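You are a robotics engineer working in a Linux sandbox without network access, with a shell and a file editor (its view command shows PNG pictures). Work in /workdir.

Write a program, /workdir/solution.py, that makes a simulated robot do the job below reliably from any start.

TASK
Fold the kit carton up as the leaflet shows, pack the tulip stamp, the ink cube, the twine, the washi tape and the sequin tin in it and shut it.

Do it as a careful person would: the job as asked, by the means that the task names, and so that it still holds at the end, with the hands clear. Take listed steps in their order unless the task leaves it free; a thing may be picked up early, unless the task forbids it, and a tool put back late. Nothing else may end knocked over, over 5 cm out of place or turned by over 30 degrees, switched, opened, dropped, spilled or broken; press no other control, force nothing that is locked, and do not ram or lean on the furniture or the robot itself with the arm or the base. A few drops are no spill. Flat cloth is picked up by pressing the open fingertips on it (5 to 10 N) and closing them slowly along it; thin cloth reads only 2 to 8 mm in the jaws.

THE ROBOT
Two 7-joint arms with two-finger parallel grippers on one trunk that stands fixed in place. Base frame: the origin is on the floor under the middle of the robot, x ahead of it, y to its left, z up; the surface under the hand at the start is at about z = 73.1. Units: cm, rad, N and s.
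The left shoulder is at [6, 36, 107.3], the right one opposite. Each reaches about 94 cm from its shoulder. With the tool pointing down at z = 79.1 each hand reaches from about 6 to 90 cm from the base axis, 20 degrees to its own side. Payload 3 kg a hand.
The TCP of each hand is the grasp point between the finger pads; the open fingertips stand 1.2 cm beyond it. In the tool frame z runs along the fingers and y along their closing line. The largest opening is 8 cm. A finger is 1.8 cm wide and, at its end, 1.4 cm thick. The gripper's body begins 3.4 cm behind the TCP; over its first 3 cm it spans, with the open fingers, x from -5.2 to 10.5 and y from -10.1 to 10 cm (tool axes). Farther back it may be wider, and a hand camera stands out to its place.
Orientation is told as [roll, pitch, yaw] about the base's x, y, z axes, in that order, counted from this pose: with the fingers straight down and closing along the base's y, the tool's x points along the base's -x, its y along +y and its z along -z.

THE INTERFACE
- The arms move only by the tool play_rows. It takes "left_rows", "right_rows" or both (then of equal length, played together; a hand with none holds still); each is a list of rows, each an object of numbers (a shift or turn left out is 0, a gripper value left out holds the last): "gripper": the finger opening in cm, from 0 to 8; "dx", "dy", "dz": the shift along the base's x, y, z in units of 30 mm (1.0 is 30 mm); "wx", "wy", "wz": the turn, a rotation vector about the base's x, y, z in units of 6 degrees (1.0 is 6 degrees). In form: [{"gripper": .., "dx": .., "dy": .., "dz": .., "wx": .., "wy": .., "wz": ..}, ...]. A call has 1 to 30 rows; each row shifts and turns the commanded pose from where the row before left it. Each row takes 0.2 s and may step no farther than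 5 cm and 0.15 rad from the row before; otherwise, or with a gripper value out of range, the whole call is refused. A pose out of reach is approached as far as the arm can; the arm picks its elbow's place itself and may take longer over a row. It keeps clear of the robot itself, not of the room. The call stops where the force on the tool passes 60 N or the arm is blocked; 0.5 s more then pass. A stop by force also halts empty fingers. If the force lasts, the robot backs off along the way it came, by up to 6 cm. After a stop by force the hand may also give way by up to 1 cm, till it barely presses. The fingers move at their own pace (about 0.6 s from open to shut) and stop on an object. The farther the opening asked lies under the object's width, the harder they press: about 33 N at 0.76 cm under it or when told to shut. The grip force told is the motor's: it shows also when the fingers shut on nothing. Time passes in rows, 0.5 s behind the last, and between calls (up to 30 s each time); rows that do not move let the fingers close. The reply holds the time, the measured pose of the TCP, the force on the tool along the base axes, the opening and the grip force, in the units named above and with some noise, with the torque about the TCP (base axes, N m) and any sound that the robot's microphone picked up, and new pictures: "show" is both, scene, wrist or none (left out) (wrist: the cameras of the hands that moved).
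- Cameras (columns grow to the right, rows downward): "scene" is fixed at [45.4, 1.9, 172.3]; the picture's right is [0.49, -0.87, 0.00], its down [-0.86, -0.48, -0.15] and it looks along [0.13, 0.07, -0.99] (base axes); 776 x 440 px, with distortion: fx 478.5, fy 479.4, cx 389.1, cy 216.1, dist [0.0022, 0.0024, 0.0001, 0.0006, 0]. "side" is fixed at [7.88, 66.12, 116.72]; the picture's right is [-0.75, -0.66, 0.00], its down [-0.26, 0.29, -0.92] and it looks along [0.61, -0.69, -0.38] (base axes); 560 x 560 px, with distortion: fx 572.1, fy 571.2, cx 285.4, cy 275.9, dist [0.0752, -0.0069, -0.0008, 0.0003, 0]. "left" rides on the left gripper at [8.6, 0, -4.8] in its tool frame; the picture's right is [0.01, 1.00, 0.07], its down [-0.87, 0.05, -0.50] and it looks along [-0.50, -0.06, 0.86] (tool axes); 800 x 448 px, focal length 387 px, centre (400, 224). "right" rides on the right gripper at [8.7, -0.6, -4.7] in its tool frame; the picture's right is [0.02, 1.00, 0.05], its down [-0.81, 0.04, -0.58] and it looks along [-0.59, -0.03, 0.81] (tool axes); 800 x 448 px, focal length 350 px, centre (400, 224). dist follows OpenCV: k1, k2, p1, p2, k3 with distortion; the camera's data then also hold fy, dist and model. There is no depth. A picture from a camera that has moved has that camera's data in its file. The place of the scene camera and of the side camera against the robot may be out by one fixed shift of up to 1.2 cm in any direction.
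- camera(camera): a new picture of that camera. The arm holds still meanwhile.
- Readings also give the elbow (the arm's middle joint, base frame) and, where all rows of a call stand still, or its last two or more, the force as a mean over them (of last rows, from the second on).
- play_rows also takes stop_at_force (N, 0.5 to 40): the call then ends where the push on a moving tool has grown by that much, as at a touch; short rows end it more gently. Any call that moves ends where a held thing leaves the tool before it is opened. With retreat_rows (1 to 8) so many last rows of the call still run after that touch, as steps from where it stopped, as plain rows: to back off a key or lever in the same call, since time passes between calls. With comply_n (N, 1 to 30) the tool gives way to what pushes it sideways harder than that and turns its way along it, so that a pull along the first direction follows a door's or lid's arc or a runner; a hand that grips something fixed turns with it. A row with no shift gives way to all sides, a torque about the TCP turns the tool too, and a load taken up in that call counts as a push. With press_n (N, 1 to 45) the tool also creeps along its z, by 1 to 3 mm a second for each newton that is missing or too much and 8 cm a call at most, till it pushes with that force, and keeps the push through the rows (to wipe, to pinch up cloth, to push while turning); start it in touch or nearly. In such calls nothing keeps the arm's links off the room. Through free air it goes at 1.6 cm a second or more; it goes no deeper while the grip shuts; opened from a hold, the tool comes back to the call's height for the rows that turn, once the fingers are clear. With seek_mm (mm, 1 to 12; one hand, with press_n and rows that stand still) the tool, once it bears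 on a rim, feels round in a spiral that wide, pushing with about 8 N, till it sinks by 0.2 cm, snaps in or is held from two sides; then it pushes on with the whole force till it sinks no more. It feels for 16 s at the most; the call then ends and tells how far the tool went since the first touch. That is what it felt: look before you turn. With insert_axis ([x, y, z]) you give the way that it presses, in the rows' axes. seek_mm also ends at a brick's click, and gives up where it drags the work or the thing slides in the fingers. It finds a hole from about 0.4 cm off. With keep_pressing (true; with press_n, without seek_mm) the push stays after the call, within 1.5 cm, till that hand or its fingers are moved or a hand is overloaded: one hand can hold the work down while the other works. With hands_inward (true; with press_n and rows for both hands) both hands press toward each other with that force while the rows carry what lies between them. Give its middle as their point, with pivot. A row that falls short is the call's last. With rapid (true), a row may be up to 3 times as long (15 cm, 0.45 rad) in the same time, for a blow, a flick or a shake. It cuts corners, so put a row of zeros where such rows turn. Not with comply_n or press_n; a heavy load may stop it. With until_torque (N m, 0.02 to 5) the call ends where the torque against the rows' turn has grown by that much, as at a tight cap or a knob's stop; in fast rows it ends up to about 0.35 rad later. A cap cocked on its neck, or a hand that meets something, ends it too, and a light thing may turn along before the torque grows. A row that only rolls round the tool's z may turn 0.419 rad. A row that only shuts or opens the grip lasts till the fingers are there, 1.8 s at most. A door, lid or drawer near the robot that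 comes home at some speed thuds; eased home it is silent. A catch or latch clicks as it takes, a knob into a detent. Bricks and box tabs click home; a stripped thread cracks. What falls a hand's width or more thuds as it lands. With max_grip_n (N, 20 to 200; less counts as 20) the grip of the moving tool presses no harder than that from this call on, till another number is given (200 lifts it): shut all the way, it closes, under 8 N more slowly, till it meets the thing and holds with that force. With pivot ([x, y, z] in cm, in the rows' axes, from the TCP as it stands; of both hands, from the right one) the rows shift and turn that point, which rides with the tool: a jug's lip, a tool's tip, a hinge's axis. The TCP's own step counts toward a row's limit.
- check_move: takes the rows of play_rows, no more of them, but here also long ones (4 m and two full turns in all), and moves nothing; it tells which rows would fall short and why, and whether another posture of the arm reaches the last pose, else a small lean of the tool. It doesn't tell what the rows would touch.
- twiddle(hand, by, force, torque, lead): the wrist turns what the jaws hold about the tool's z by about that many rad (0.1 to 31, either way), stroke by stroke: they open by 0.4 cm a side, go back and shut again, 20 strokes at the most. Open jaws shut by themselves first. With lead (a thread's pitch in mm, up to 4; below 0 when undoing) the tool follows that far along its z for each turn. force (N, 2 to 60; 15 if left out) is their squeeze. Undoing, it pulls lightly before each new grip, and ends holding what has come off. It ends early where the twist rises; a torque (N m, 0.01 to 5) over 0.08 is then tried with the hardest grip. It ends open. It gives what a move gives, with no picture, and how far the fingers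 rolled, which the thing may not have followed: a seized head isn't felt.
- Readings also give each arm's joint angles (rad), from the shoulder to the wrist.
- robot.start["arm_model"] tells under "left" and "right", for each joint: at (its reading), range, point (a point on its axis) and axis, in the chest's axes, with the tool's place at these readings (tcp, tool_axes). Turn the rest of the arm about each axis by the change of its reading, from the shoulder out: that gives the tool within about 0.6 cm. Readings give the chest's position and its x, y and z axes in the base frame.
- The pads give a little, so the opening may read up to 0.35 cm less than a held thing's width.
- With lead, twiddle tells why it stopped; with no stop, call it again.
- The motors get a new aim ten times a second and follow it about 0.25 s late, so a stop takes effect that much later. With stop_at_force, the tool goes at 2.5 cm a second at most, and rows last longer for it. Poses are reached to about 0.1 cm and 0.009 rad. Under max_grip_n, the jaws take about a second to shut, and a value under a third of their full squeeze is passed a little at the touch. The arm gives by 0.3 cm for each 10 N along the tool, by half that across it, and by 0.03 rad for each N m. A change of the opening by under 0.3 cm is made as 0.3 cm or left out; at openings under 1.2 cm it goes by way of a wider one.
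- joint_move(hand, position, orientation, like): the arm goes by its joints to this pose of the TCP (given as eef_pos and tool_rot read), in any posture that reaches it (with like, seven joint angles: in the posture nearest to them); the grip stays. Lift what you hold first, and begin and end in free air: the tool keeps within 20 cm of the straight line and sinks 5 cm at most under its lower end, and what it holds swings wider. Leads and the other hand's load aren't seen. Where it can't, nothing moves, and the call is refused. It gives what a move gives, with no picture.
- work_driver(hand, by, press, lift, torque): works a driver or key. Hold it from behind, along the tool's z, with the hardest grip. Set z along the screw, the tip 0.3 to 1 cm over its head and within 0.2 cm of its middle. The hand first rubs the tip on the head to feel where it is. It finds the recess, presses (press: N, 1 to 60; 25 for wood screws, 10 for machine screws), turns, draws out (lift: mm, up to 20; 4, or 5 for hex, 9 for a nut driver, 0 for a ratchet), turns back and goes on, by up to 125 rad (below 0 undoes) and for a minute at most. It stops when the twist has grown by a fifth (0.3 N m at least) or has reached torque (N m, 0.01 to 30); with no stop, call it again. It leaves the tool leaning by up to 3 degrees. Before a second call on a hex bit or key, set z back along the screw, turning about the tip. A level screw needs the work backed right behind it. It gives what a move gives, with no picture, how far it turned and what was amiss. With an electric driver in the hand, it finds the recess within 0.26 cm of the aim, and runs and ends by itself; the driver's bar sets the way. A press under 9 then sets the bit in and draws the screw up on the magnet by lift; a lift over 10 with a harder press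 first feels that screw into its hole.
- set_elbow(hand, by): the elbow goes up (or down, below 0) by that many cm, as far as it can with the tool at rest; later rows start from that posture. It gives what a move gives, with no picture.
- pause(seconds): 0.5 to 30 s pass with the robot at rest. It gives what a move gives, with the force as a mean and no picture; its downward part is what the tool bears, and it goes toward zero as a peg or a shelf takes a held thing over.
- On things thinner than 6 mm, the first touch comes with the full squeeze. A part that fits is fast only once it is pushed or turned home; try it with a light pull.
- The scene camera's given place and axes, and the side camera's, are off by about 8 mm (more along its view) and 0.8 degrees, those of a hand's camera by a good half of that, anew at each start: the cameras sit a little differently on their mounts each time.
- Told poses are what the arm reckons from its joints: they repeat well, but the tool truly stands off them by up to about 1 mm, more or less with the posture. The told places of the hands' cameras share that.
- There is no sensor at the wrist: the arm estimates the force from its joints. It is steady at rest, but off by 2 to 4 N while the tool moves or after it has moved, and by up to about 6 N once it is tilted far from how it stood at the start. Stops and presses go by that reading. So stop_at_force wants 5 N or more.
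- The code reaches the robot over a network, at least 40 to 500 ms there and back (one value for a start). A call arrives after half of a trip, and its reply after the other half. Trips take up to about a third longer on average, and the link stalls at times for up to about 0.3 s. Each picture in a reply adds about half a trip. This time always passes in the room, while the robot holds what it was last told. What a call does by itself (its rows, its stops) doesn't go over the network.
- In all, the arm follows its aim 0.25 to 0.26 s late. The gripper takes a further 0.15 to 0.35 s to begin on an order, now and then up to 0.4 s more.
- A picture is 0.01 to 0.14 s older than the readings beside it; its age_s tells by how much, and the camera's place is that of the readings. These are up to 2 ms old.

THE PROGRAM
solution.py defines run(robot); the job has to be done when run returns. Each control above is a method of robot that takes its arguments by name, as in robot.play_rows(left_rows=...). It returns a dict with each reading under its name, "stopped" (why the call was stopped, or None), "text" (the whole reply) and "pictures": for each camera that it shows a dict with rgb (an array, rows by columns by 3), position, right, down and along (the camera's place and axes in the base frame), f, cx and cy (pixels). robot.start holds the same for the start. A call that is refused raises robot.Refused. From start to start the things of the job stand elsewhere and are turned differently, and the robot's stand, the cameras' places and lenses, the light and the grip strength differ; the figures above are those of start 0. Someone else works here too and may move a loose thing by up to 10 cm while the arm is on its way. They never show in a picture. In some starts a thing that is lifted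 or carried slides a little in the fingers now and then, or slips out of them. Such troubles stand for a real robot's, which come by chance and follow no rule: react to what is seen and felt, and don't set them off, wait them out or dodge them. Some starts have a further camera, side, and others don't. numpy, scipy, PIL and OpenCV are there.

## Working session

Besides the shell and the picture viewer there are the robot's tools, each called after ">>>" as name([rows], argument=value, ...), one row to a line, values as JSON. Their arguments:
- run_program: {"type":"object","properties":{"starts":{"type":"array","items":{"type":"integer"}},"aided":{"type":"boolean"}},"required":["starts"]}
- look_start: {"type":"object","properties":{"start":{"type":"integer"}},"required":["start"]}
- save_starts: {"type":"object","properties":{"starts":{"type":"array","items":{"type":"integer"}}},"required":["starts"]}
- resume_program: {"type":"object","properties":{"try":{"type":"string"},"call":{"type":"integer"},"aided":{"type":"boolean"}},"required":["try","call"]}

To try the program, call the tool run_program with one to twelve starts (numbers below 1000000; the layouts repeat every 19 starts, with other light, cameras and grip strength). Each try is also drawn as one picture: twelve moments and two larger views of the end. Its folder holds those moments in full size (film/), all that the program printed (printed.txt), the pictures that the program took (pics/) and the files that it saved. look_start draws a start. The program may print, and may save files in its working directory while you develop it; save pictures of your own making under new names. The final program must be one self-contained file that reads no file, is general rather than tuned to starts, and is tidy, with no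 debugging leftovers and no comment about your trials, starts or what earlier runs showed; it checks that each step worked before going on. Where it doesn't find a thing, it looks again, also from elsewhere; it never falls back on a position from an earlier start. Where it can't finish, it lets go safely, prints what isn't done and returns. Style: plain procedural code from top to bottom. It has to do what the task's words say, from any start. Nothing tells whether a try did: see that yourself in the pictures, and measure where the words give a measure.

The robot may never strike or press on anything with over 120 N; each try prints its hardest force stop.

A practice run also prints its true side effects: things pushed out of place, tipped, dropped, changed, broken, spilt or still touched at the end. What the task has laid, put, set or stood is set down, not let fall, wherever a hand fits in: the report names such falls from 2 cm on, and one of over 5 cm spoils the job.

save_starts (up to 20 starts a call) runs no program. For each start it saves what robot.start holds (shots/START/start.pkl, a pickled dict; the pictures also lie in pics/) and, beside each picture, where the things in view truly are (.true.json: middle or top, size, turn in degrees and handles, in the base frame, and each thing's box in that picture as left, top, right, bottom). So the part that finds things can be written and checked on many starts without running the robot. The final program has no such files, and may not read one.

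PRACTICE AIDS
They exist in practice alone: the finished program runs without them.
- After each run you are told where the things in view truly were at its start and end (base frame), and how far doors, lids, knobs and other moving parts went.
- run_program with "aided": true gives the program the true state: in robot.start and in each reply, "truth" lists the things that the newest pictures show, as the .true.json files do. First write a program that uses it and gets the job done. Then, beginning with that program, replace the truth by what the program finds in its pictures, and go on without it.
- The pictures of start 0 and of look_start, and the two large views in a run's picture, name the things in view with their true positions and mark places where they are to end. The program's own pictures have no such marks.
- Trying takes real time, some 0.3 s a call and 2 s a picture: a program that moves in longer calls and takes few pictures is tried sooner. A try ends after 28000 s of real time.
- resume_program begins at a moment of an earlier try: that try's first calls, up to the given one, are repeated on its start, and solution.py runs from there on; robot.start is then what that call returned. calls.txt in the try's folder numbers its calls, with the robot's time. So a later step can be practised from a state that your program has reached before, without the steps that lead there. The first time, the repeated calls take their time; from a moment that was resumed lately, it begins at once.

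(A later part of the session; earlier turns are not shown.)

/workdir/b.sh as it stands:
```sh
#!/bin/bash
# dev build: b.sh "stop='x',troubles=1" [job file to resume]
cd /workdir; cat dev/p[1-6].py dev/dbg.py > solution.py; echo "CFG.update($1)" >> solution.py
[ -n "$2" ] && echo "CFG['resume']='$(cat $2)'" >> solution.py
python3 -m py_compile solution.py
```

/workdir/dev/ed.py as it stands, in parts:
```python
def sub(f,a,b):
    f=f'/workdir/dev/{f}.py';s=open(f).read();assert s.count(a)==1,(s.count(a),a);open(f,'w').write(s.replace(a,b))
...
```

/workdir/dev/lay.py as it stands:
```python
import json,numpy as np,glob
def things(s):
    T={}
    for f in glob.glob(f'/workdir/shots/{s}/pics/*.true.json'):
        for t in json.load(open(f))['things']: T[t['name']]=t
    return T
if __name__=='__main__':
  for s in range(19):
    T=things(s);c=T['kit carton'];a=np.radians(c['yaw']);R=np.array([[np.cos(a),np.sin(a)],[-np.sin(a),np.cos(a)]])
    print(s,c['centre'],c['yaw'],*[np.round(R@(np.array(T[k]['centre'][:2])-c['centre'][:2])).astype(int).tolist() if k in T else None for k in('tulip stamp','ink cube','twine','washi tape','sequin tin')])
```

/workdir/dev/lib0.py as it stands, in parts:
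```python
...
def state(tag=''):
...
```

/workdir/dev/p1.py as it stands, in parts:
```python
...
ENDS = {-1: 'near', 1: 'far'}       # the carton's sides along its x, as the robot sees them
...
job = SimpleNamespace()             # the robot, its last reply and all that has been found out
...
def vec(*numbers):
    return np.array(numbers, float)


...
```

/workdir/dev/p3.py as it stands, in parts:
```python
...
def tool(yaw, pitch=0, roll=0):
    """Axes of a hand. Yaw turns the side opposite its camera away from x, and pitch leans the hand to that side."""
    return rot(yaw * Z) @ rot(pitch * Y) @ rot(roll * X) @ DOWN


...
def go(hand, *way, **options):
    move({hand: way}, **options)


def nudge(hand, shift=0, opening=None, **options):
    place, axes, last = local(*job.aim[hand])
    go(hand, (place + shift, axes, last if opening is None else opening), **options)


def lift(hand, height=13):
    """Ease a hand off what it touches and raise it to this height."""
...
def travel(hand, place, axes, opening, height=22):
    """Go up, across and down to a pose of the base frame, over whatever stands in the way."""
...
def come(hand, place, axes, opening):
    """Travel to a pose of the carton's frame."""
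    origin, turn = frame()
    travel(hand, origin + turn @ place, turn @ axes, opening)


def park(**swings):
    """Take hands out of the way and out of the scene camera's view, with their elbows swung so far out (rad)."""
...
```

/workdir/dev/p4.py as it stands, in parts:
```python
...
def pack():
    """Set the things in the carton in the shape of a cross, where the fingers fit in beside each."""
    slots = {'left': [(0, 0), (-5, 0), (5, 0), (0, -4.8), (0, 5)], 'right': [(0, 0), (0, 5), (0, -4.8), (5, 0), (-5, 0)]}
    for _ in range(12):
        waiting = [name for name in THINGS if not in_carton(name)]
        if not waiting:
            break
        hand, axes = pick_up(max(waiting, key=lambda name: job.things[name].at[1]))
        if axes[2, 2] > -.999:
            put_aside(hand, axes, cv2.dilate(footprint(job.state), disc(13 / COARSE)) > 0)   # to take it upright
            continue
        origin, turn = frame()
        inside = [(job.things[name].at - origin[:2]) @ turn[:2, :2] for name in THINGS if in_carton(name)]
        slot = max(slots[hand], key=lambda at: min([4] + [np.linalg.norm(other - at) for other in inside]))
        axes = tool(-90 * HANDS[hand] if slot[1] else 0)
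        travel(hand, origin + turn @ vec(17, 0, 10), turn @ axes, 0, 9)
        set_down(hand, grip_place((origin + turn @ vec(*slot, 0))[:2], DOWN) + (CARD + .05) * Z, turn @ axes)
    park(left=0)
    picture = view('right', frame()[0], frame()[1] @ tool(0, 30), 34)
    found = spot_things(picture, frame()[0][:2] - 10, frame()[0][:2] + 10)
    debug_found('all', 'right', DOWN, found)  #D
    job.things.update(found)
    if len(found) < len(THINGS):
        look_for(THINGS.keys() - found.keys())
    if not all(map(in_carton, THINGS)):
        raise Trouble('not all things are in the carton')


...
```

```bash
cd /workdir && cat dev/p5.py dev/p6.py dev/dbg.py
```

```text
# ---------------------------------------------------------------- folding

def corner(axes, way):
    """From the TCP to the lowest edge of the shut fingertips, on their side that faces against way."""
    low = min((axes @ vec(i * .85, j * 1.4, TIP) for i in (1, -1) for j in (1, -1)), key=lambda c: c[2] + c @ way)
    return way * (low @ way) + Z * low[2]


def hold_down(hand, x, y, axes, depth=1.2):
    """Press the card on the table with open fingertips."""
    place = vec(x, y, CARD - corner(axes, X)[2])
    go(hand, (vec(x, y, 12), axes, 8), (place + Z, axes, 8))
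    go(hand, (place - depth * Z, axes, 8), step=.3, hold=2)


def require(hand, least, *panels):
    """Check that these panels are folded at least so far."""
    look(hand, *panels)
    for name in panels:
        if job.state[name] < least:
            raise Trouble(f'the {name} stands at only {job.state[name]:.0f} degrees')


def break_crease(hand, name, crease, width, axes, first=24, second=45):
    """Push against a flat panel's edge and lift it by friction, twice, so that it stays a little up."""
    way = PANELS[name][2]
    axes = rot(2 * np.cross(Z, way)) @ axes

    def at(out, height):
        return vec(*crease, height) + out * way - corner(axes, way), axes, 0

    def load(push, force):
        go(hand, at(width + 1, .03), at(width - push, .03), step=.3)
        for _ in range(3):
            felt = job.reply[hand + '_contact_force'] @ frame()[1] @ way
            if felt > force:
                break
            push += min(.6, (force + 3 - felt) / 14)
            go(hand, at(width - push, .03), step=.3)
        return push

    go(hand, at(width + 1, 11))
    look(hand)
    go(hand, at(width + 1, 1))
    push = load(.3, 8)
    go(hand, *[at(width * c - push, width * s) for c, s in map(cos_sin, np.linspace(3, first, 8))])
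    go(hand, at(width + 1, 1.5), at(width + 1, .5), step=.5)
    push = load(push - .3, 5)
    go(hand, *[at(width * c - push + .14 * s, width * s - .4) for c, s in map(cos_sin, np.linspace(7, second, 12))], step=.4)
    job.state[name] = .6 * (second - 15)
    go(hand, at(width + 1, width * cos_sin(second)[1]), at(width + 1, 11), step=1.2)


def fold_over(hand, name, crease, width, axes, angle, tilt):
    """Push a panel over to this angle and keep it there; it springs back to three fifths of that."""
    way = PANELS[name][2]

    def at(out, height):
        tilted = axes @ rot(tilt * np.clip(1.5 * (width - out) / width, 0, 1) * Y)
        return vec(*crease, height) + out * way - corner(tilted, way), tilted, 0

    def behind(angle):
        c, s = cos_sin(angle)
        if angle < 90:
            return at(width * c - .15 * s, max(.3, width * s - .9))
        return at((width - 1) * c - .15 * s, .15 + (width - 1) * s - .05 * c)

    go(hand, at(width + 1, 11))
    look(hand)
    go(hand, at(width + 1, 1.3))
    go(hand, at(width + 1, .3), *map(behind, np.linspace(17, 90, 14)), *map(behind, np.linspace(90, angle, 12)), step=.6)
    dwell()
    job.state[name] = .57 * angle
    go(hand, *map(behind, np.linspace(angle, 90, 6)), at(1.5, width), at(1.5, 11), step=1.2)


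def raise_sides():
    sides = [s for s in ENDS if job.state[ENDS[s] + ' side'] < 70]
    come('left', vec(0, 13, 14), tool(90, 35), 8)
    come('right', vec(-12, -15, 14), tool(90, -20), 0)
    look('right')
    hold_down('left', 0, 2, tool(90, 35))
    for s in sides:
        if job.state[ENDS[s] + ' side'] < 12:
            go('right', (vec(12 * s, -15, 14), tool(90, -20), 0))
            break_crease('right', ENDS[s] + ' side', (8.17 * s, -6.5), WALL, tool(90, -15))
            go('right', (vec(12 * s, -15, 14), tool(90, -20), 0))
    go('right', (vec(-12, -15, 14), tool(90, -20), 0))
    lift('left')
    hold_down('left', -.7, 10.5, tool(0, 5))
    for s in sides:
        fold_over('right', ENDS[s] + ' side', (8.17 * s, -7), WALL, tool(90, -20), 163, -10)
    go('right', (vec(0, -14, 16), tool(90, -15), 8))
    lift('left')
    require('right', 70, 'near side', 'far side')


def fold_ear(hand, name, side, end):
    """Sweep an ear inward with one finger, then pinch it against its side wall."""
    def behind(angle, out=0, rise=0):
        c, s = cos_sin(angle)
        ear, face = vec(-side * s, end * c, 0), vec(side * c, end * s, 0)
        c, s = cos_sin(np.clip(angle, 5, 90))
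        axes = tool(np.degrees(np.arctan2(-end * s, -side * c)), -10)
        tip = vec(8.17 * side, 8.32 * end, 1.5 + rise) + 3.9 * ear + (.15 + out) * face
        return tip - 4 * vec(-side * s, end * c, 0) - axes @ vec(-.85, 0, TIP), axes, 8

    go(hand, behind(5, 5, 9), behind(5, 5))
    go(hand, *map(behind, np.linspace(5, 133, 20)), step=.8)
    place, axes, _ = behind(133)
    inward = (7.53 * side - place[0]) * X
    go(hand, *[(place + f * inward, axes, 8 - 6.26 * f) for f in np.linspace(.1, 1, 10)], hold=4)
    dwell()
    job.state[name] = 90
    go(hand, (place, axes, 3), *map(behind, (133, 120, 105, 90, 80)), behind(80, rise=9), step=1.5)


def fold_front_ears():
    come('left', vec(0, 18, 13), tool(0, 5), 8)
    come('right', vec(0, -14, 16), tool(90, -15), 8)
    look('right')
    hold_down('left', 0, 18, tool(0, 5))
    for s in (1, -1):
        if job.state[ENDS[s] + ' front ear'] < 60:
            look('right')
            fold_ear('right', ENDS[s] + ' front ear', s, -1)
    go('right', (vec(0, -16, 16), tool(90, -15), 8))
    lift('left')
    require('right', 60, 'near front ear', 'far front ear')


def fold_back_ears():
    come('right', vec(0, -14, 16), tool(90, -15), 8)
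    come('left', vec(-8, 22, 14), tool(0, -10), 8)
    look('right')
    hold_down('right', 0, -12, tool(90, -20))
    for s in (-1, 1):
        if job.state[ENDS[s] + ' back ear'] < 60:
            look('left')
            fold_ear('left', ENDS[s] + ' back ear', s, 1)
    go('left', (vec(0, 20, 16), tool(-45, 0), 8))
    lift('right')
    require('left', 60, 'near back ear', 'far back ear')


def on_front(wall, top, reach):
    """A point on the outside of the inner wall, with the front wall and the wall top at these angles."""
    point = vec(0, -8.68, CARD / 2)
    for angle, length in ((wall, WALL), (wall + min(top - 8, 92), .66), (wall + top, reach)):
        c, s = cos_sin(angle)
        point = point + length * vec(0, -c, s)
    return point - CARD / 2 * vec(0, s, c)


def raise_front():
    def tip_at(point, lean=2):
        axes = tool(0, 0, lean)
        return point - axes @ vec(0, 1.4, TIP), axes, 0

    def behind(wall, top=42):
        point = on_front(wall, top, 4.86) - 1.3 * Z if wall + top < 88 else on_front(wall, top, 3.56)
        return tip_at(point + .2 * Y, 2 + .35 * max(0, wall - 46))

    come('left', vec(0, 12, 13), tool(0, 5), 8)
    come('right', vec(0, -22, 14), tool(0, 5), 0)
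    look('right')
    hold_down('left', -.2, 11.5, tool(0, 5))
    if job.state['front'] < 10:
        break_crease('right', 'top', (0, -13.9), 5.4, tool(0, 5), second=62)
    go('right', tip_at(vec(0, -20.2, 6)), tip_at(vec(0, -20.2, 2)))
    go('right', tip_at(vec(0, -20.2, .7)), *[behind(0, top) for top in (22, 28, 35)],
       *map(behind, np.linspace(3, 91, 22)), step=.7)
    dwell()
    job.state.update(front=54, top=20, inner=3)
    go('right', *[behind(*angles) for angles in np.linspace((90, 42), (45, 18), 8)], tip_at(vec(0, -17, 12)), step=1)
    go('right', (vec(0, -18, 16), tool(0), 6))
    lift('left')
    require('right', 35, 'front')


def lock_front():
    """Roll the inner wall over the ears with the jaws astride the front wall, and press its tabs home."""
    def finger_at(point, opening):
        return point - opening / 2 * Y + TIP * Z, tool(0), opening

    def pushing(first, last, count):
        return [finger_at(on_front(wall, top, 4) - 1.4 * Y, 6) for wall, top in np.linspace(first, last, count)]

    come('left', vec(0, 19, 13), tool(0, 5), 8)
    come('right', vec(0, -18, 16), tool(0), 6)
    look('right')
    hold_down('left', -.4, 19, tool(0, 5))
    look('right')
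    job.clicks = 0
    go('right', (vec(0, -21, 13), tool(0), 6))
    go('right', *pushing((42, 18), (90, 45), 14), *pushing((91, 50), (91, 93), 10), step=.7)
    go('right', *pushing((91, 90), (91, 62), 6), step=.7)
    go('right', *pushing((91, 62), (91, 90), 6), step=.7)
    go('right', *[finger_at(on_front(91, top, reach), 6) for top, reach in np.linspace((93, 2.7), (125, 3.4), 8)])
    go('right', *[finger_at(on_front(90, 125, 3.4), opening) for opening in np.linspace(6, 4, 6)])
    points = [on_front(90, top, reach) for top, reach in np.linspace((125, 3.4), (155, 4.4), 14)]
    go('right', *[finger_at(point, point[1] + 9.13) for point in points], hold=2)
    go('right', *[(vec(0, opening / 2 - 8.87, z), tool(0), opening) for opening, z in np.linspace((3, 2.4), (1.02, 1.9), 8)],
       hold=2)
    go('right', (vec(0, -8.35, 1.4), tool(0), 1.02), step=.3, hold=2)
    go('right', (vec(0, -8.35, 2.6), tool(0), 8), step=.3, hold=3)
    job.state.update({'front': 90, 'top': 82, 'inner': 98, 'near side': 90, 'far side': 90})
    lift('right', 16)
    lift('left')
    require('right', 80, 'front')
    if not job.clicks:
        raise Trouble('the tabs did not click')


def slide_tray():
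    """Draw the tray to the right by its front wall, so that the lid lies between the arms."""
    goal = {**work_pose(), 'yaw': 0}
    goal['y'] -= 9
    come('right', vec(0, -8.35, 14), tool(0), 4)
    look('right')
    go('right', (vec(0, -8.35, 10), tool(0), 4), (vec(0, -8.35, 3.5), tool(0), 4))
    nudge('right', opening=0, hold=2)
    job.state = goal
    go('right', (vec(0, -8.35, 3.5), tool(0), 0), step=1)
    nudge('right', opening=5, hold=2)
    lift('right', 16)
    look('right')
    if np.linalg.norm(frame()[0] - frame(goal)[0]) > 2:
        raise Trouble('the tray did not come along')


def on_lid(back, lid, along, inward=0):
    """A point so far along the lid and toward its inner side, with the back wall and the lid at these angles."""
    c, s = cos_sin(back + lid)
    return vec(0, 8.68, CARD / 2) + WALL * vec(0, *cos_sin(back)) + along * vec(0, c, s) + inward * vec(0, -s, c)


def behind_lid(back, lid, lean, along, away=0):
    """A waypoint with the open fingertips against the outside of the lid."""
    axes, face = tool(90, lean), vec(0, *cos_sin(back + lid + 90))
    return on_lid(back, lid, along, -CARD / 2 - away - .85 * abs(axes[:, 0] @ face)) - TIP * axes[:, 2], axes, 8


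def hold_front_wall():
    axes = tool(90, -18)
    place = vec(0, -8.35, 4.6) - corner(axes, -Y)
    come('right', place + 10 * Z, axes, 8)
    look('right')
    go('right', (place + 7 * Z, axes, 8), (place + 1.6 * Z, axes, 8))
    go('right', (place, axes, 8), step=.3, hold=2)


def raise_back():
    """Tip the tray so that the lid leaves the table, slip the fingers under it and push the back wall up."""
    tip, low, lean, along, run_in = (1.6, 12, 62, 14, 9) if job.state['flap'] > 30 else (1.4, 10, 55, 18.5, 5)
    place, axes, _ = behind_lid(low, 0, lean, along)
    come('left', vec(0, 38, 14), tool(90, 20), 8)
    hold_front_wall()
    look('left')
    go('left', (place + run_in * Y, axes, 8))
    nudge('right', -tip * Y, step=.3)
    go('left', (place, axes, 8), step=2)
    nudge('right', tip * Y, step=.3)
    go('left', *[behind_lid(*angles, lean, along) for angles in np.linspace((low, 0), (90, 13), 20)])
    dwell()
    job.state['back'] = 30
    go('left', *[behind_lid(*angles, lean, along) for angles in np.linspace((90, 13), (18, 0), 16)],
       behind_lid(18, 0, lean, 25))
    lift('right', 16)
    require('right', 14, 'back')


def lay_lid_back():
    """Press the lid on the table, where its wings and flap can be creased."""
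    axes = tool(90, 20)
    way = [(on_lid(back, 0, 14, CARD / 2) - corner(axes, Y), axes, 8) for back in (*range(50, 4, -4), 4, 3, 2, 1, 0)]
    come('left', vec(0, 24, 23), axes, 8)
    go('left', *way)
    job.state.update(back=0, lid=0)
    lift('left')


def fold_wings():
    wings = [s for s in ENDS if job.state[ENDS[s] + ' wing'] < 80]
    if job.state['back'] > 8:
        hold_front_wall()
        lay_lid_back()
        lift('right', 16)
        park()
    come('left', vec(0, 38, 16), tool(0, 5), 0)
    come('right', vec(0, 12, 16), tool(90, -18), 8)
    look('right')
    hold_down('right', 0, 16.3, tool(90, -18), 1.5)
    if job.state['flap'] < 12:
        break_crease('left', 'flap', (0, 30.06), FLAP, tool(0, 5), 27, 50)
    for s in wings[::-1]:
        if job.state[ENDS[s] + ' wing'] < 12:
            go('left', (vec(12 * s, 36, 14), tool(90, 20), 0))
            break_crease('left', ENDS[s] + ' wing', (7.72 * s, 26.3), 4.18, tool(90, 20), 27, 50)
            go('left', (vec(12 * s, 36, 14), tool(90, 20), 0))
    lift('right', 6)
    hold_down('right', 0, 13.6, tool(90, -18))
    for s in wings:
        go('left', (vec(12 * s, 36, 14), tool(90, 20), 0))
        fold_over('left', ENDS[s] + ' wing', (7.72 * s, 25.5), 4.18, tool(90, 18), 166, 3)
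        go('left', (vec(9 * s, 36, 14), tool(90, 20), 0))
    go('left', (vec(0, 36, 18), tool(90, 25), 8))
    lift('right', 16)
    require('left', 80, 'near wing', 'far wing')


def fold_flap():
    come('left', vec(0, 38, 14), tool(0), 0)
    if job.state['flap'] < 10:
        come('right', vec(0, 12, 16), tool(90, -18), 8)
        hold_down('right', 0, 16.3, tool(90, -18), 1.5)
        break_crease('left', 'flap', (0, 30.06), FLAP, tool(0, 5), 27, 50)
        lift('right', 16)
    hold_front_wall()
    fold_over('left', 'flap', (0, 30.06), FLAP, tool(0, 5), 95, 0)
    go('left', (vec(0, 36, 16), tool(0), 8))
    lift('right', 16)
    require('left', 35, 'flap')


def shut():
    """The left hand swings the lid over; the right one steers the flap behind the front wall and presses it home."""
    def fingertip_at(point, roll=11, opening=4.4):
        axes = tool(0, 0, roll)
        return point - axes @ vec(0, -opening / 2, TIP), axes, opening

    def on_flap(lid, flap):
        c, s = cos_sin(flap)
        return fingertip_at(on_lid(90, lid, LID + 2.2 * c, 2.2 * s) + CARD / 2 * vec(0, *cos_sin(lid + flap)))

    def backing(y, z):
        return vec(0, y, z) - tool(90, 55) @ vec(.85, 0, TIP), tool(90, 55), 8

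    axes = tool(90, -35)
    edge = vec(0, -9.2, WALL) - TIP * axes[:, 2]
    come('right', vec(0, -10, 18), tool(90, -18), 8)
    look('right', 'back')
    low = np.clip(job.state['back'] - 4, 12, 18)
    come('left', vec(0, 44, 22), tool(90, 20), 8)
    go('left', behind_lid(low, 0, 62, 28))
    go('right', (edge + 3 * Z, axes, 8), (edge + .8 * Z, axes, 8))
    go('right', (edge - .6 * Z, axes, 8), step=.3)
    go('left', behind_lid(low, 0, 62, 14))
    go('left', *[behind_lid(*angles, 60, 14) for angles in np.linspace((low, 0), (90, 10), 20)])
    go('left', *[behind_lid(90, lid, 60, np.interp(lid, (30, 46), (14, 6))) for lid in (10, 15, 20, 25, *range(30, 47, 2))])
    nudge('right', 1.6 * Z, step=.8, hold=0)
    nudge('right', -7 * Y, step=.8)
    go('left', *[behind_lid(90, lid, 68, 6) for lid in np.linspace(46, 66, 6)])
    job.state.update(back=90, lid=63)
    place, axes, opening = on_flap(72, 60)
    go('right', (vec(0, -19, 15), tool(60, -20), opening), (place + vec(0, -4, 6), axes, opening),
       (place + 4 * Z, axes, opening))
    go('right', on_flap(72, 60), step=.7)
    go('left', behind_lid(90, 66, 68, 6, 2), backing(12, 9), backing(12, 4.4), backing(8.85, 4.4), step=1)
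    for first, last in (((72, 60), (72, 85)), ((72, 85), (72, 106)), ((72, 106), (79, 103))):
        go('right', *[on_flap(*angles) for angles in np.linspace(first, last, 6)])
    nudge('right', opening=8, hold=2)
    job.state.update(lid=90, flap=90)
    go('right', fingertip_at(vec(0, -11.5, 6.5), 8, 8), fingertip_at(vec(0, -11.5, 4.5), 8, 8), step=.5)
    dwell(4)
    lift('right', 18)
    go('left', backing(12, 4.4), backing(16, 12), step=1.5)
    park(left=0)
    require('right', 84, 'lid')
    park(right=0)


# ---------------------------------------------------------------- the job

def let_go():
    """Free both hands and lift them clear."""
    for hand in HANDS:
        if job.aim[hand][2] < 8:
            nudge(hand, opening=job.reply[hand + '_finger_gap'] + 1, hold=3, max_grip_n=200)
    job.held = None
    for hand in HANDS:
        lift(hand, 18)


def attempt(step, tries=3):
    """Do a step, and again if it goes wrong. Tells whether it worked."""
    for _ in range(tries):
        try:
            park()
            step()
            return True
        except (Trouble, job.robot.Refused) as trouble:
            print(f'{step.__name__}: {trouble}')
            debug_trouble(trouble)  #D
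        try:
            let_go()
        except (Trouble, job.robot.Refused) as trouble:
            print(f'letting go: {trouble}')
    return False


def run(robot):
    job.robot, job.reply, job.clicks, job.held, job.things = robot, robot.start, 0, None, {}
    job.state = {'x': 0, 'y': 0, 'yaw': 0, 'z': 73, **dict.fromkeys(PANELS, 0),
                 **{(camera, i): 0 for camera in ('scene', *HANDS) for i in range(6)}}
    job.room = np.full(PLAN.shape[:2], 99, np.float32)
    job.aim, job.mounts, job.shoulders = {}, {}, {}
    for hand in HANDS:
        (place, axes), camera = measured(hand), robot.start['pictures'][hand]
        job.aim[hand] = place, axes, 8
        job.mounts[hand] = (camera['position'] - place) @ axes, camera['along'] @ axes
        job.shoulders[hand] = vec(*robot.start['chest position']) + robot.start['arm_model'][hand]['point'][0]
    steps = [survey, lay_out, raise_sides, fold_front_ears, fold_back_ears, raise_front, lock_front, slide_tray,
             raise_back, fold_wings, fold_flap, raise_back, pack, shut]
    steps = debug_steps(steps)  #D
    for i, step in enumerate(steps):
        if not attempt(step):
            print('Not done:', ', '.join(left.__name__ for left in steps[i:]))
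            return
    print('The carton is folded, packed and shut.')


# ---- development only
import pickle, json, sys, base64, zlib
AB={'left side':'near side','right side':'far side','left front ear':'near front ear','right front ear':'far front ear','left back ear':'near back ear','right back ear':'far back ear','front wall':'front','wall top':'top','inner wall':'inner','back wall':'back','lid':'lid','left lid wing':'near wing','right lid wing':'far wing','lid flap':'flap'}
SH=lambda k:''.join(w[0] for w in k.split()) if ' ' in k else k[:3]
D=SimpleNamespace(truth={},now={},n0=0,troubles=0,last={})
CFG=dict(stop=None,troubles=2,resume=None)
class Halt(BaseException): pass
def log(*a):
    with open('log.txt','a') as f: print(*a,file=f)
def N(): return job.robot._n+D.n0
def take(r):
    D.now={t['name']:t for t in r.get('truth') or []};D.truth.update(D.now)
_note,_snap,_run=note,snap,run
def r1(v,n=1): return ','.join(f'{x:.{n}f}' for x in v)
def note(reply):
    _note(reply);take(reply);f=sys._getframe(1);who=[]
    while f and f.f_code.co_name not in('attempt','wrapped','run'):
        if f.f_code.co_name not in('move','go','nudge'): who.append(f'{f.f_code.co_name}:{f.f_lineno}')
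        f=f.f_back
    o,A=frame();s=f"  n{N()} t{reply['time']:.0f} {'<'.join(who[:2])}"
    for h in HANDS: s+=f" {h[0].upper()}[{r1((measured(h)[0]-o)@A,2)}] F[{r1(reply[h+'_contact_force']@A,0)}] g{reply[h+'_finger_gap']}"
    c=D.now.get('kit carton')
    if c: s+=f" C[{r1((c['centre']-o)@A)}] y{wrap(c['yaw']-job.state['yaw']):.0f} t{c['tilt']}"
    for k,v in AB.items():
        t=D.now.get('kit carton '+k)
        if t and abs(t['now']-D.last.get(k,0))>1.5: s+=f" {SH(v)}={t['now']:.0f}";D.last[k]=t['now']
    for k in THINGS:
        t=D.now.get(k)
        if t and np.linalg.norm(vec(*t['centre'])-D.last.setdefault(k,t['centre']))>.3: s+=f" {k[:4]}[{r1(t['centre']-job.state['z']*Z)}]t{t['tilt']}";D.last[k]=t['centre']
    if reply['stopped']: s+=' STOP:'+reply['stopped'][11:100]
    s+=' '.join(re.findall('heard:.*',reply['text']))
    log(s)
    with open('replies.jsonl','a') as f: print(json.dumps({'n':N(),'who':who,**{k:v for k,v in reply.items() if k not in('pictures','truth')}},default=str),file=f)
def snap(camera):
    r=job.robot.camera(camera=camera);take(r);return {**r['pictures'][camera],'name':camera}
def debug_look(seen,pictures):
    s=f'look n{N()} {sys._getframe(2).f_code.co_name} seen{seen:.0f}';c=D.truth.get('kit carton');o,A=frame()
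    if c: s+=f" err[{r1(((o-c['centre'])@A)[:2],2)}] y{wrap(job.state['yaw']-c['yaw']):.1f}"
    for k,v in AB.items():
        t=D.truth.get('kit carton '+k,{}).get('now',0)
        if abs(t-job.state[v])>(4 if c else 0.5): s+=f" {SH(v)}={job.state[v]:.0f}"+(f"/{t:.0f}" if c else '')
    log(s)
    with open('looks.jsonl','a') as f: print(json.dumps({'n':N(),'state':[[k,float(v)] for k,v in job.state.items()]}),file=f)
def debug_found(name,hand,axes,found):
    log(f'found n{N()}',name,hand,f'yaw{heading(hand,axes):.0f} lean{np.degrees(np.arccos(min(1,-axes[2,2]))):.0f}',*[f"{k[:4]}:{t.score:.2f}"+(f"/{np.linalg.norm(t.at-D.truth[k]['centre'][:2]):.2f}" if k in D.truth else f'@{r1(t.at)}') for k,t in found.items()])
def debug_trouble(t):
    log(f'TROUBLE n{N()}',str(t)[:150]);D.troubles+=1
    if D.troubles>=CFG['troubles']: raise Halt
def debug_steps(steps):
    take(job.robot.start);first=0
    if CFG['resume']:
        first,D.n0,saved=pickle.loads(zlib.decompress(base64.b64decode(CFG['resume'])));vars(job).update(saved);D.n0-=job.robot._n
    def wrap_step(i,step):
        def wrapped():
            saved={k:v for k,v in vars(job).items() if k not in('robot','reply','pictures')}
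            open(f'job{i:02}_{N()}.b64','wb').write(base64.b64encode(zlib.compress(pickle.dumps((i,N(),saved)))))
            log(f"STEP {i} {step.__name__} n{N()} t{job.reply['time']:.0f} at",r1([job.state[k] for k in('x','y','yaw','z')],2))
            if CFG['stop'] in(i,step.__name__): raise Halt
            step()
        wrapped.__name__=step.__name__;return wrapped
    return [wrap_step(i,s) for i,s in enumerate(steps)][first:]
def run(robot):
    try: _run(robot);log('END',N(),job.reply['time'])
    except Halt: pass
```

```bash
cd /workdir && cat dev/dry.py dev/ed.py; cat dev/scan2.py; ls runs | tail -3; ls runs/*044*; ls jobs
```

```text
import sys,os,pickle,json,glob,importlib.util,base64,zlib,itertools
sys.path[:0]=['/workdir/dev','/workdir']
from kin import *
from lay import things
def load():
    sp=importlib.util.spec_from_file_location('sol','/workdir/solution.py');m=importlib.util.module_from_spec(sp);sp.loader.exec_module(m);return m
class Fake:
    class Refused(Exception): pass
    def __init__(s,m,lay):
        s.m=m;s.start=pickle.load(open(f'/workdir/shots/{lay}/start.pkl','rb'));s._n=1;s.t=0;s.bad={};s.by={};m.fake=s
        T={}
        for k in(lay,lay+19,lay+38):
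            if os.path.exists(f'/workdir/shots/{k}'): T.update(things(k))
        s.T=T;s.rack=[(k,np.array(t['centre']),m.rot(t['yaw']*m.Z),np.array(t['size'])/2) for k,t in T.items() if k.startswith('model') or 'rack' in k]
        s.q={h:np.array(s.start[h+'_joint angles']) for h in M};s.g={h:8 for h in M};s.c={h:(np.array(s.start[h+'_eef_pos']),fk(h,s.q[h])[1]) for h in M}
    def flag(s,kind,v,lim,what):
        s.by[s.step,kind]=min(s.by.get((s.step,kind),99),v)
        if v<lim and v<s.bad.get((s.who,kind),(99,))[0]: s.step=s.step;s.bad[s.who,kind]=(round(float(v),2),what)
    def check(s,hands):
        m=s.m;sh={h:shapes(h,s.q[h],s.g[h]) for h in M};z=m.job.state['z']
        d=dist(sh['left'],sh['right']);s.flag('arms',d[0],1.8,d[1:])
        rims=m.carton_rims(m.job.state)[0];up=rims[:,2]>z+.4;names=np.repeat(list(m.PANELS),[r.shape[1] for r in m.RIMS.values()])
        for h in hands:
            X,r,N=cloud(sh[h]);zz=X[:,2]-r-z+np.array([9*(n in('tip','fing')) for n in N]);s.flag('low',zz.min(),.25,h[0]+N[zz.argmin()])
            for b in s.rack: d=bsd(b,X)-r;s.flag('rack',d.min(),1.5,h[0]+N[d.argmin()]+' '+b[0])
            for k,t in m.job.things.items():
                if k!=m.job.held and np.linalg.norm(t.at-s.c[h][0][:2])>1:
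                    d=np.maximum(np.linalg.norm(X[:,:2]-t.at,axis=1)-2.4,X[:,2]-z-2.2)-r;s.flag('thing',d.min(),.3,h[0]+N[d.argmin()]+' '+k)
            if up.any():
                for b in sh[h][1]:
                    if b[0] in('tip','fing') and s.who.split(':')[0] not in('travel','hold_down','set_down','raise_sides','fold_wings','fold_front_ears','fold_back_ears','fold_flap'): continue
                    d=bsd(b,rims[up]);s.flag('card',d.min(),.3,h[0]+b[0]+' '+names[up][d.argmin()]+' @'+m.r1(m.local(*s.c[h],0)[0]))
            mm=np.minimum(s.q[h]-M[h]['range'][:,0],M[h]['range'][:,1]-s.q[h]);s.flag('lim',mm.min(),.05,h[0]+str(mm.argmin()+1))
    def reply(s,stop=None):
        s._n+=1;r={'stopped':stop,'time':s.t,'pictures':s.start['pictures'],'text':'heard: click'}
        for h in M:
            p,R=s.c[h];r.update({h+'_eef_pos':p.tolist(),h+'_tool_rot':Rot.from_matrix(R@R0).as_euler('xyz').tolist(),h+'_contact_force':[0,0,0],h+'_finger_gap':s.g[h] or 4.2,h+'_joint angles':s.q[h].tolist()})
        return r
    def play_rows(s,left_rows=None,right_rows=None,**k):
        f=sys._getframe(1);who=[]
        while f and f.f_code.co_name not in('attempt','wrapped','run'):
            if f.f_code.co_name not in('move','go','nudge','load'): who.append(f'{f.f_code.co_name}:{f.f_lineno}')
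            f=f.f_back
        s.who='<'.join(who[:2]);s.step=who[-1].split(':')[0];n=len(left_rows or right_rows);assert n<=30
        for i in range(n):
            hands=[]
            for h,rows in(('left',left_rows),('right',right_rows)):
                if not rows: continue
                hands+=[h];w=rows[i];d=3*np.array([w[a] for a in('dx','dy','dz')]);o=6*np.array([w[a] for a in('wx','wy','wz')]);assert np.linalg.norm(d)<=5 and np.linalg.norm(o)<=8.59
                s.c[h]=(s.c[h][0]+d,Rot.from_rotvec(o,degrees=True).as_matrix()@s.c[h][1]);s.g[h]=w.get('gripper',s.g[h])
                s.q[h],e=ik(h,s.q[h],*s.c[h]);s.flag('IK',-e*100,-.3,h)
            if (i%4==3 or i==n-1) if 'stop_at_force' not in k else i==5: s.check(hands)
        s.t+=n*.2+.7
        if 'stop_at_force' in k: h=hands[0];s.c[h]=(s.c[h][0]+[0,0,.7],s.c[h][1]);return s.reply('touch')
        return s.reply()
    def joint_move(s,hand,position,orientation,like):
        s.c[hand]=(np.array(position,float),R0);s.q[hand],e=ik(hand,like,*s.c[hand],n=200);return s.reply()
    def camera(s,camera): return s.reply()
    def pause(s,seconds): return s.reply()
def dry(f,stop=None,pre=None):
    m=load();pre and pre(m);lay=int(f.split('start')[1].split('/')[0])%19;r=Fake(m,lay)
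    J=pickle.loads(zlib.decompress(base64.b64decode(open(f).read())));J[2].pop('aim',0);J[2].pop('postures',0)
    m.CFG.update(resume=base64.b64encode(zlib.compress(pickle.dumps(J))),stop=stop,troubles=1);m.look=lambda *a:None;m.log=lambda *a:print(*a) if 'TROUBLE' in a[0] else None;m.note=m._note;m.print=lambda *a:0
    m.spot_things=lambda *a:{k:m.SimpleNamespace(**{**vars(t),'at':t.at.copy(),'score':.9}) for k,t in m.job.things.items()}
    picks=[];pa=m.put_aside
    def put(h,ax,taken):
        n=m.job.held;a=m.job.things[n].at;pa(h,ax,taken);picks.append(f"{h[0]}:{n[:3]}({m.r1(a,0)})>({m.r1(m.job.things[n].at,0)})")
    m.put_aside=put
    os.makedirs('/tmp/fk',exist_ok=True);os.chdir('/tmp/fk');m.run(r);w=m.work_pose()
    return lay,f"work {w['x']:.0f},{w['y']:.0f} t{r.t:.0f} "+' '.join(picks),r.bad
if __name__=='__main__':
    from multiprocessing import Pool
    R=Pool(2).starmap(dry,[(os.path.abspath(f),sys.argv[1]) for f in sys.argv[2:]]);A={}
    for lay,t,bad in R:
        print(lay,t)
        for k,v in bad.items(): A.setdefault(k,[]).append((v,lay))
    for k,v in A.items(): print(*k,*min(v)[0],[l for _,l in sorted(v)] if len(v)<len(R) else 'all')
def sub(f,a,b):
    f=f'/workdir/dev/{f}.py';s=open(f).read();assert s.count(a)==1,(s.count(a),a);open(f,'w').write(s.replace(a,b))
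def fn(f,name,text):
    f=f'/workdir/dev/{f}.py';s=open(f).read();a=s.index(f'\ndef {name}(')+1;b=s.find('\n\n\n',a);b=len(s)-1 if b<0 else b;open(f,'w').write(s[:a]+text.strip('\n')+s[b:])
from dry import *
def one(dl,dr,f):
    box=[]
    def pre(m):
        p=m.park;m.park=lambda **k:p(**{h:{'left':dl,'right':dr}[h] for h in (k or m.HANDS)});m.pack=lambda:0;box.append(m)
        def lay_out(): m.job.state=m.work_pose();m.job.things={}
        m.lay_out=lay_out
    dry(f'/workdir/jobs/start{f}/j.b64',None,pre);return (dl,dr),box[0].fake.by
if __name__=='__main__':
    from multiprocessing import Pool
    G=(-.5,0,.5,1,1.4);A={}
    for k,by in Pool(2).starmap(one,itertools.product(G,G,(38,40,47))):
        for (st,kind),v in by.items(): d=A.setdefault(st,{}).setdefault(k,{});d[kind]=min(d.get(kind,99),v)
    for st,a in A.items():
        if st not in('park','slide_tray'): print(f'{st:16}',' | '.join(' '.join('%3.0f'%min(9,a[l,r]['arms'])+('X' if a[l,r]['IK']<-.3 else '!' if a[l,r]['lim']<.1 else ' ') for r in G) for l in G))
042_start46
042_start47
044_start16
calls.txt
film
film.png
job00_1.b64
job01_39.b64
log.txt
looks.jsonl
pics
printed.txt
replies.jsonl
solution.py
start16
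start38
start39
start40
start41
start42
start43
start44
start45
start46
start47
```

```bash
cd /workdir/dev && export OMP_NUM_THREADS=1 OPENBLAS_NUM_THREADS=1 && python3 - <<'E'
from ed import *
sub('p5',"""    sides = [s for s in ENDS if job.state[ENDS[s] + ' side'] < 70]
""","""    sides = [s for s in ENDS if job.state[ENDS[s] + ' side'] < 70]
    park(left=.5, right=1.4)
""")
sub('p5',"""        lift('right', 16)
        park()
    come('left', vec(0, 38, 16), tool(0, 5), 0)""","""        lift('right', 16)
    park(left=.3, right=1)
    come('left', vec(0, 38, 16), tool(0, 5), 0)""")
sub('p5',"(vec(0, -19, 15), tool(60, -20), opening)","(vec(0, -18, 16), tool(60, -20), opening)")
E
cd .. && ./b.sh "troubles=2" && time python3 dev/dry.py none jobs/*/j.b64 | cut -c1-200
```

```text
16 work 54,1 t1414 l:seq(77,32)>(72,44) l:twi(78,26)>(78,46) l:ink(77,16)>(66,44) r:tul(79,-2)>(78,-18) r:was(84,-16)>(76,-9)
0 work 53,4 t1178 l:twi(68,35)>(76,38) l:seq(74,20)>(82,36)
1 work 58,-4 t1230 l:was(70,22)>(80,22) l:ink(81,9)>(79,9) r:twi(84,-4)>(80,-13)
2 work 52,-7 t1261 l:tul(74,17)>(78,22) l:twi(72,8)>(82,26) r:ink(67,-33)>(43,-40) l:seq(83,19)>(80,20)
3 work 53,-3 t1185 r:twi(65,-19)>(76,-19) r:ink(72,-26)>(76,-28)
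4 work 52,-5 t1151 r:seq(72,-19)>(74,-20)
5 work 52,-2 t1220 l:tul(75,21)>(80,36) r:ink(72,-13)>(74,-14) r:twi(69,-25)>(73,-26)
6 work 52,-0 t1275 l:tul(66,16)>(75,18) l:ink(64,4)>(80,26) r:twi(71,-6)>(75,-38) r:was(70,-19)>(70,-35)
7 work 52,-4 t1259 l:was(68,15)>(73,30) l:seq(71,-5)>(74,-2) r:ink(72,-10)>(81,-28) l:twi(76,15)>(70,22)
8 work 54,-6 t1179 l:tul(65,25)>(74,24) r:seq(87,-27)>(84,-26)
9 work 59,-2 t1272 l:twi(70,25)>(82,26) l:seq(80,5)>(82,18) l:tul(89,20)>(80,24) r:ink(84,-5)>(80,-12)
set_down:683<put_aside:714 rack 1.4 rbody2 model clock wall [16]
set_down:690<put_aside:714 rack 1.4 rbody2 model clock wall [16]
break_crease:895<raise_sides:936 arms 1.7 ('cam', 'body2') all
break_crease:898<raise_sides:936 arms 1.5 ('cam', 'body2') all
hold_down:862<raise_front:1017 card -0.12 lbody far back ear @-0.2,11.5,0.2 all
lock_front:1046 card 0.13 rbody inner @-0.0,-8.3,6.3 all
lock_front:1049 card -0.59 rbody inner @-0.0,-8.0,5.6 all
lock_front:1050 card -0.37 rbody inner @-0.0,-7.5,4.6 all
lock_front:1052 card -1.73 rbody2 inner @-0.0,-7.6,2.5 all
lock_front:1053 card -2.31 rbody2 inner @-0.0,-8.4,1.9 all
lock_front:1055 card -2.66 rbody2 inner @-0.0,-8.3,1.4 all
lock_front:1056 card -1.61 rbody2 inner @-0.0,-8.3,2.6 all
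lay_lid_back:1128<fold_wings:1137 card -2.11 lbody2 flap @0.0,28.4,5.7 all
break_crease:898<fold_wings:1145 arms 1.4 ('body', 'bbox') all
raise_back:1112 card 0.03 lbody flap @0.0,28.6,3.7 all
raise_back:1117 card -0.34 lbody flap @0.0,25.0,12.2 all
set_down:683<pack:739 card -1.61 lbody2 near side @-5.0,0.0,2.1 all
set_down:690<pack:739 card -1.59 lbody2 near side @-5.0,0.0,2.1 all
travel:484<pick_up:670 rack 1.17 rcam model window wall [16]
pick_up:671<pack:730 rack 1.17 rcam model window wall [16]
pick_up:672<pack:730 rack 1.17 rcam model window wall [16]
lift:461<travel:482 rack 1.17 rcam model window wall [16]
shut:1199 card -0.66 lbody flap @0.0,23.4,14.1 all
shut:1202 rack -0.27 rbody2 model window wall [16, 3, 9, 4, 6]
shut:1211 card -1.04 rbbox flap @0.0,-5.4,7.7 all
shut:1212 card -1.04 rbbox flap @0.0,-5.4,7.7 all
pick_up:671<pack:730 thing 0.18 lfing sequin tin [2, 9, 1, 3, 8, 7, 0]
travel:484<pack:738 IK -3.18 left [1, 9, 8, 2]
travel:484<set_down:681 IK -74.5 left [1, 9, 8, 2]
travel:484<set_down:681 low -4.69 lbody [9, 1]
travel:484<set_down:681 thing -0.62 lbody washi tape [1]
travel:484<set_down:681 card -2.55 lbody2 near side @-5.0,0.0,9.1 [1, 9]
travel:484<set_down:681 lim 0.0 l2 [1, 9]
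set_down:682<pack:739 IK -73.12 left [1, 9]
set_down:682<pack:739 low -4.78 lbody [9, 1]
set_down:682<pack:739 card -2.45 lbody2 near side @-5.0,0.0,5.6 [1, 9]
set_down:682<pack:739 lim 0.0 l2 [1, 9]
set_down:683<pack:739 IK -63.46 left [1, 9]
set_down:683<pack:739 low -4.68 lbody [9, 1]
set_down:683<pack:739 lim 0.0 l2 [1, 9]
set_down:690<pack:739 IK -62.04 left [1, 9]
set_down:690<pack:739 low -4.68 lbody [9, 1]
set_down:690<pack:739 lim 0.0 l2 [1, 9]
lift:461<set_down:691 IK -80.16 left [1, 9]
lift:461<set_down:691 low -4.78 lbody [9, 1]
lift:461<set_down:691 card -2.07 lbody2 near side @-5.0,0.0,4.1 [1, 9]
lift:461<set_down:691 lim 0.0 l2 [1, 9]
lift:461<travel:482 IK -91.43 left [1, 9]
lift:461<travel:482 low -4.02 lbody [9, 1]
lift:461<travel:482 card -2.4 lbody2 near side @0.0,0.0,22.0 [9, 1]
lift:461<travel:482 lim 0.0 l2 [1, 9]
travel:484<park:499 IK -181.28 left [1, 9]
travel:484<park:499 card -2.5 lbody2 near side @-2.3,7.9,22.0 [9, 1]
travel:484<park:499 lim 0.0 l2 [1, 9, 7]
travel:484<park:499 low -0.13 lbody2 [9]
real	0m45.733s
user	1m25.108s
sys	0m0.792s
```

```bash
cd /workdir && sed -n 1199,1203p solution.py; grep -n "def shapes" -A22 dev/kin.py
```

```text
    go('left', *[behind_lid(*angles, 60, 14) for angles in np.linspace((low, 0), (90, 10), 20)])
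    go('left', *[behind_lid(90, lid, 60, np.interp(lid, (30, 46), (14, 6))) for lid in (10, 15, 20, 25, *range(30, 47, 2))])
    nudge('right', 1.6 * Z, step=.8, hold=0)
    nudge('right', -7 * Y, step=.8)
    go('left', *[behind_lid(90, lid, 68, 6) for lid in np.linspace(46, 66, 6)])
25:def shapes(h,q,g=8):
26-    """list of (name,kind,params): capsules (a,b,r) and boxes (c,R,half)"""
27-    p,R,P,A=fk(h,q);x,y,z=R.T;w=P[4];a6=A[5]*(1 if h=='left' else -1)
28-    f=A[4]*np.sign(A[4]@(w-P[3]));s=1 if h=='left' else -1
29-    u=(P[2]-P[1])/31.6;ax=P[6]-10.7*z
30-    caps=[('upper',P[1],P[1]+22*u,6.3),('elbow',P[3]+5.5*A[3],P[3]-5.5*A[3],6.3),('fore',w-30*f,w-21*f,5.7),('fore2',w-20*f-4*a6,w-4*f-9*a6,3.6),
31-      ('l5',w-8.3*a6,w-5*a6,4.9),('l6a',w-2*a6,w+1.8*a6,5.0),('l6b',ax-4*z,ax+6.5*z,4.7),('l6c',w,ax,4.5),('pilot',ax+8*z,ax+8*z+6.3*s*y,3.0)]
32-    return caps,hand_boxes(p,R,g)
33-CR=Rot.from_euler('y',-32,degrees=True).as_matrix()
34-def hand_boxes(p,R,g):
35-    I=np.eye(3)
36-    b=[('body',(0,0,-4.4),I,(2.1,10.1,1.0)),('body2',(0,0,-8.2),I,(2.9,10.0,2.8)),('bbox',(-4.1,0,-5.4),I,(1.1,1.75,2.0)),('cam',(9.2,0,-5.9),CR,(1.4,1.6,1.3)),('rod',(5.6,0,-7.4),Rot.from_euler('y',-22,degrees=True).as_matrix(),(3,.5,.5))]
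37-    for s in(1,-1):
38-        b+=[('tip',(0,s*(g/2+.7),.3),I,(.9,.7,.9)),('fing',(0,s*(g/2+1.5),-2),I,(1.05,1.1,1.4))]
39-    return [(n,p+R@np.array(c,float),R@Q,np.array(hf)) for n,c,Q,hf in b]
40-_G={}
41-def bpts(b):
42-    n,c,R,hf=b;k=tuple(hf)
43-    if k not in _G:
44-        ax=[np.linspace(-t,t,int(np.ceil(2*t/1.0))+1) for t in hf]
45-        g=np.stack(np.meshgrid(*ax),-1).reshape(-1,3);_G[k]=g[(np.abs(np.abs(g)-hf)<1e-6).sum(1)>=2]
46-    return c+_G[k]@R.T
47-def bsd(b,X):
```

```bash
cd /workdir/dev && export OMP_NUM_THREADS=1 OPENBLAS_NUM_THREADS=1 && python3 - <<'E'
from ed import *
sub('p5',"    nudge('right', -7 * Y, step=.8)\n","    go('right', (vec(0, -15.5, 7.3), tool(90, -27), 8), step=.8)\n")
sub('p4',"travel(hand, origin + turn @ vec(17, 0, 10), turn @ axes, 0, 9)","travel(hand, origin + turn @ vec(10, 4, 13), turn @ axes, 0, 13)")
E
cd .. && ./b.sh "troubles=2" && time python3 dev/dry.py none jobs/*/j.b64 | cut -c1-200 | tail -n +12 | grep -v "lock_front"
```

```text
set_down:683<put_aside:714 rack 1.4 rbody2 model clock wall [16]
set_down:690<put_aside:714 rack 1.4 rbody2 model clock wall [16]
break_crease:895<raise_sides:936 arms 1.7 ('cam', 'body2') all
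break_crease:898<raise_sides:936 arms 1.5 ('cam', 'body2') all
hold_down:862<raise_front:1017 card -0.12 lbody far back ear @-0.2,11.5,0.2 all
lay_lid_back:1128<fold_wings:1137 card -2.11 lbody2 flap @0.0,28.4,5.7 all
break_crease:898<fold_wings:1145 arms 1.4 ('body', 'bbox') all
raise_back:1112 card 0.03 lbody flap @0.0,28.6,3.7 all
raise_back:1117 card -0.34 lbody flap @0.0,25.0,12.2 all
set_down:683<pack:739 card -0.01 lbbox top @0.0,-4.8,2.1 all
set_down:690<pack:739 card -0.01 lbbox top @0.0,-4.8,2.1 all
travel:484<pick_up:670 rack 1.17 rcam model window wall [16]
pick_up:671<pack:730 rack 1.17 rcam model window wall [16]
pick_up:672<pack:730 rack 1.17 rcam model window wall [16]
lift:461<travel:482 rack 1.17 rcam model window wall [16]
shut:1199 card -0.66 lbody flap @0.0,23.4,14.1 all
shut:1211 card -1.04 rbbox flap @0.0,-5.4,7.7 all
shut:1212 card -1.04 rbbox flap @0.0,-5.4,7.7 all
pick_up:671<pack:730 thing 0.18 lfing sequin tin [2, 9, 1, 3, 8, 7, 0]
shut:1202 rack 0.69 rcam model window wall [3]
travel:484<park:499 lim 0.03 r1 [7]
travel:484<set_down:681 IK -5.1 left [9]
real	0m45.821s
user	1m24.801s
sys	0m0.804s
```

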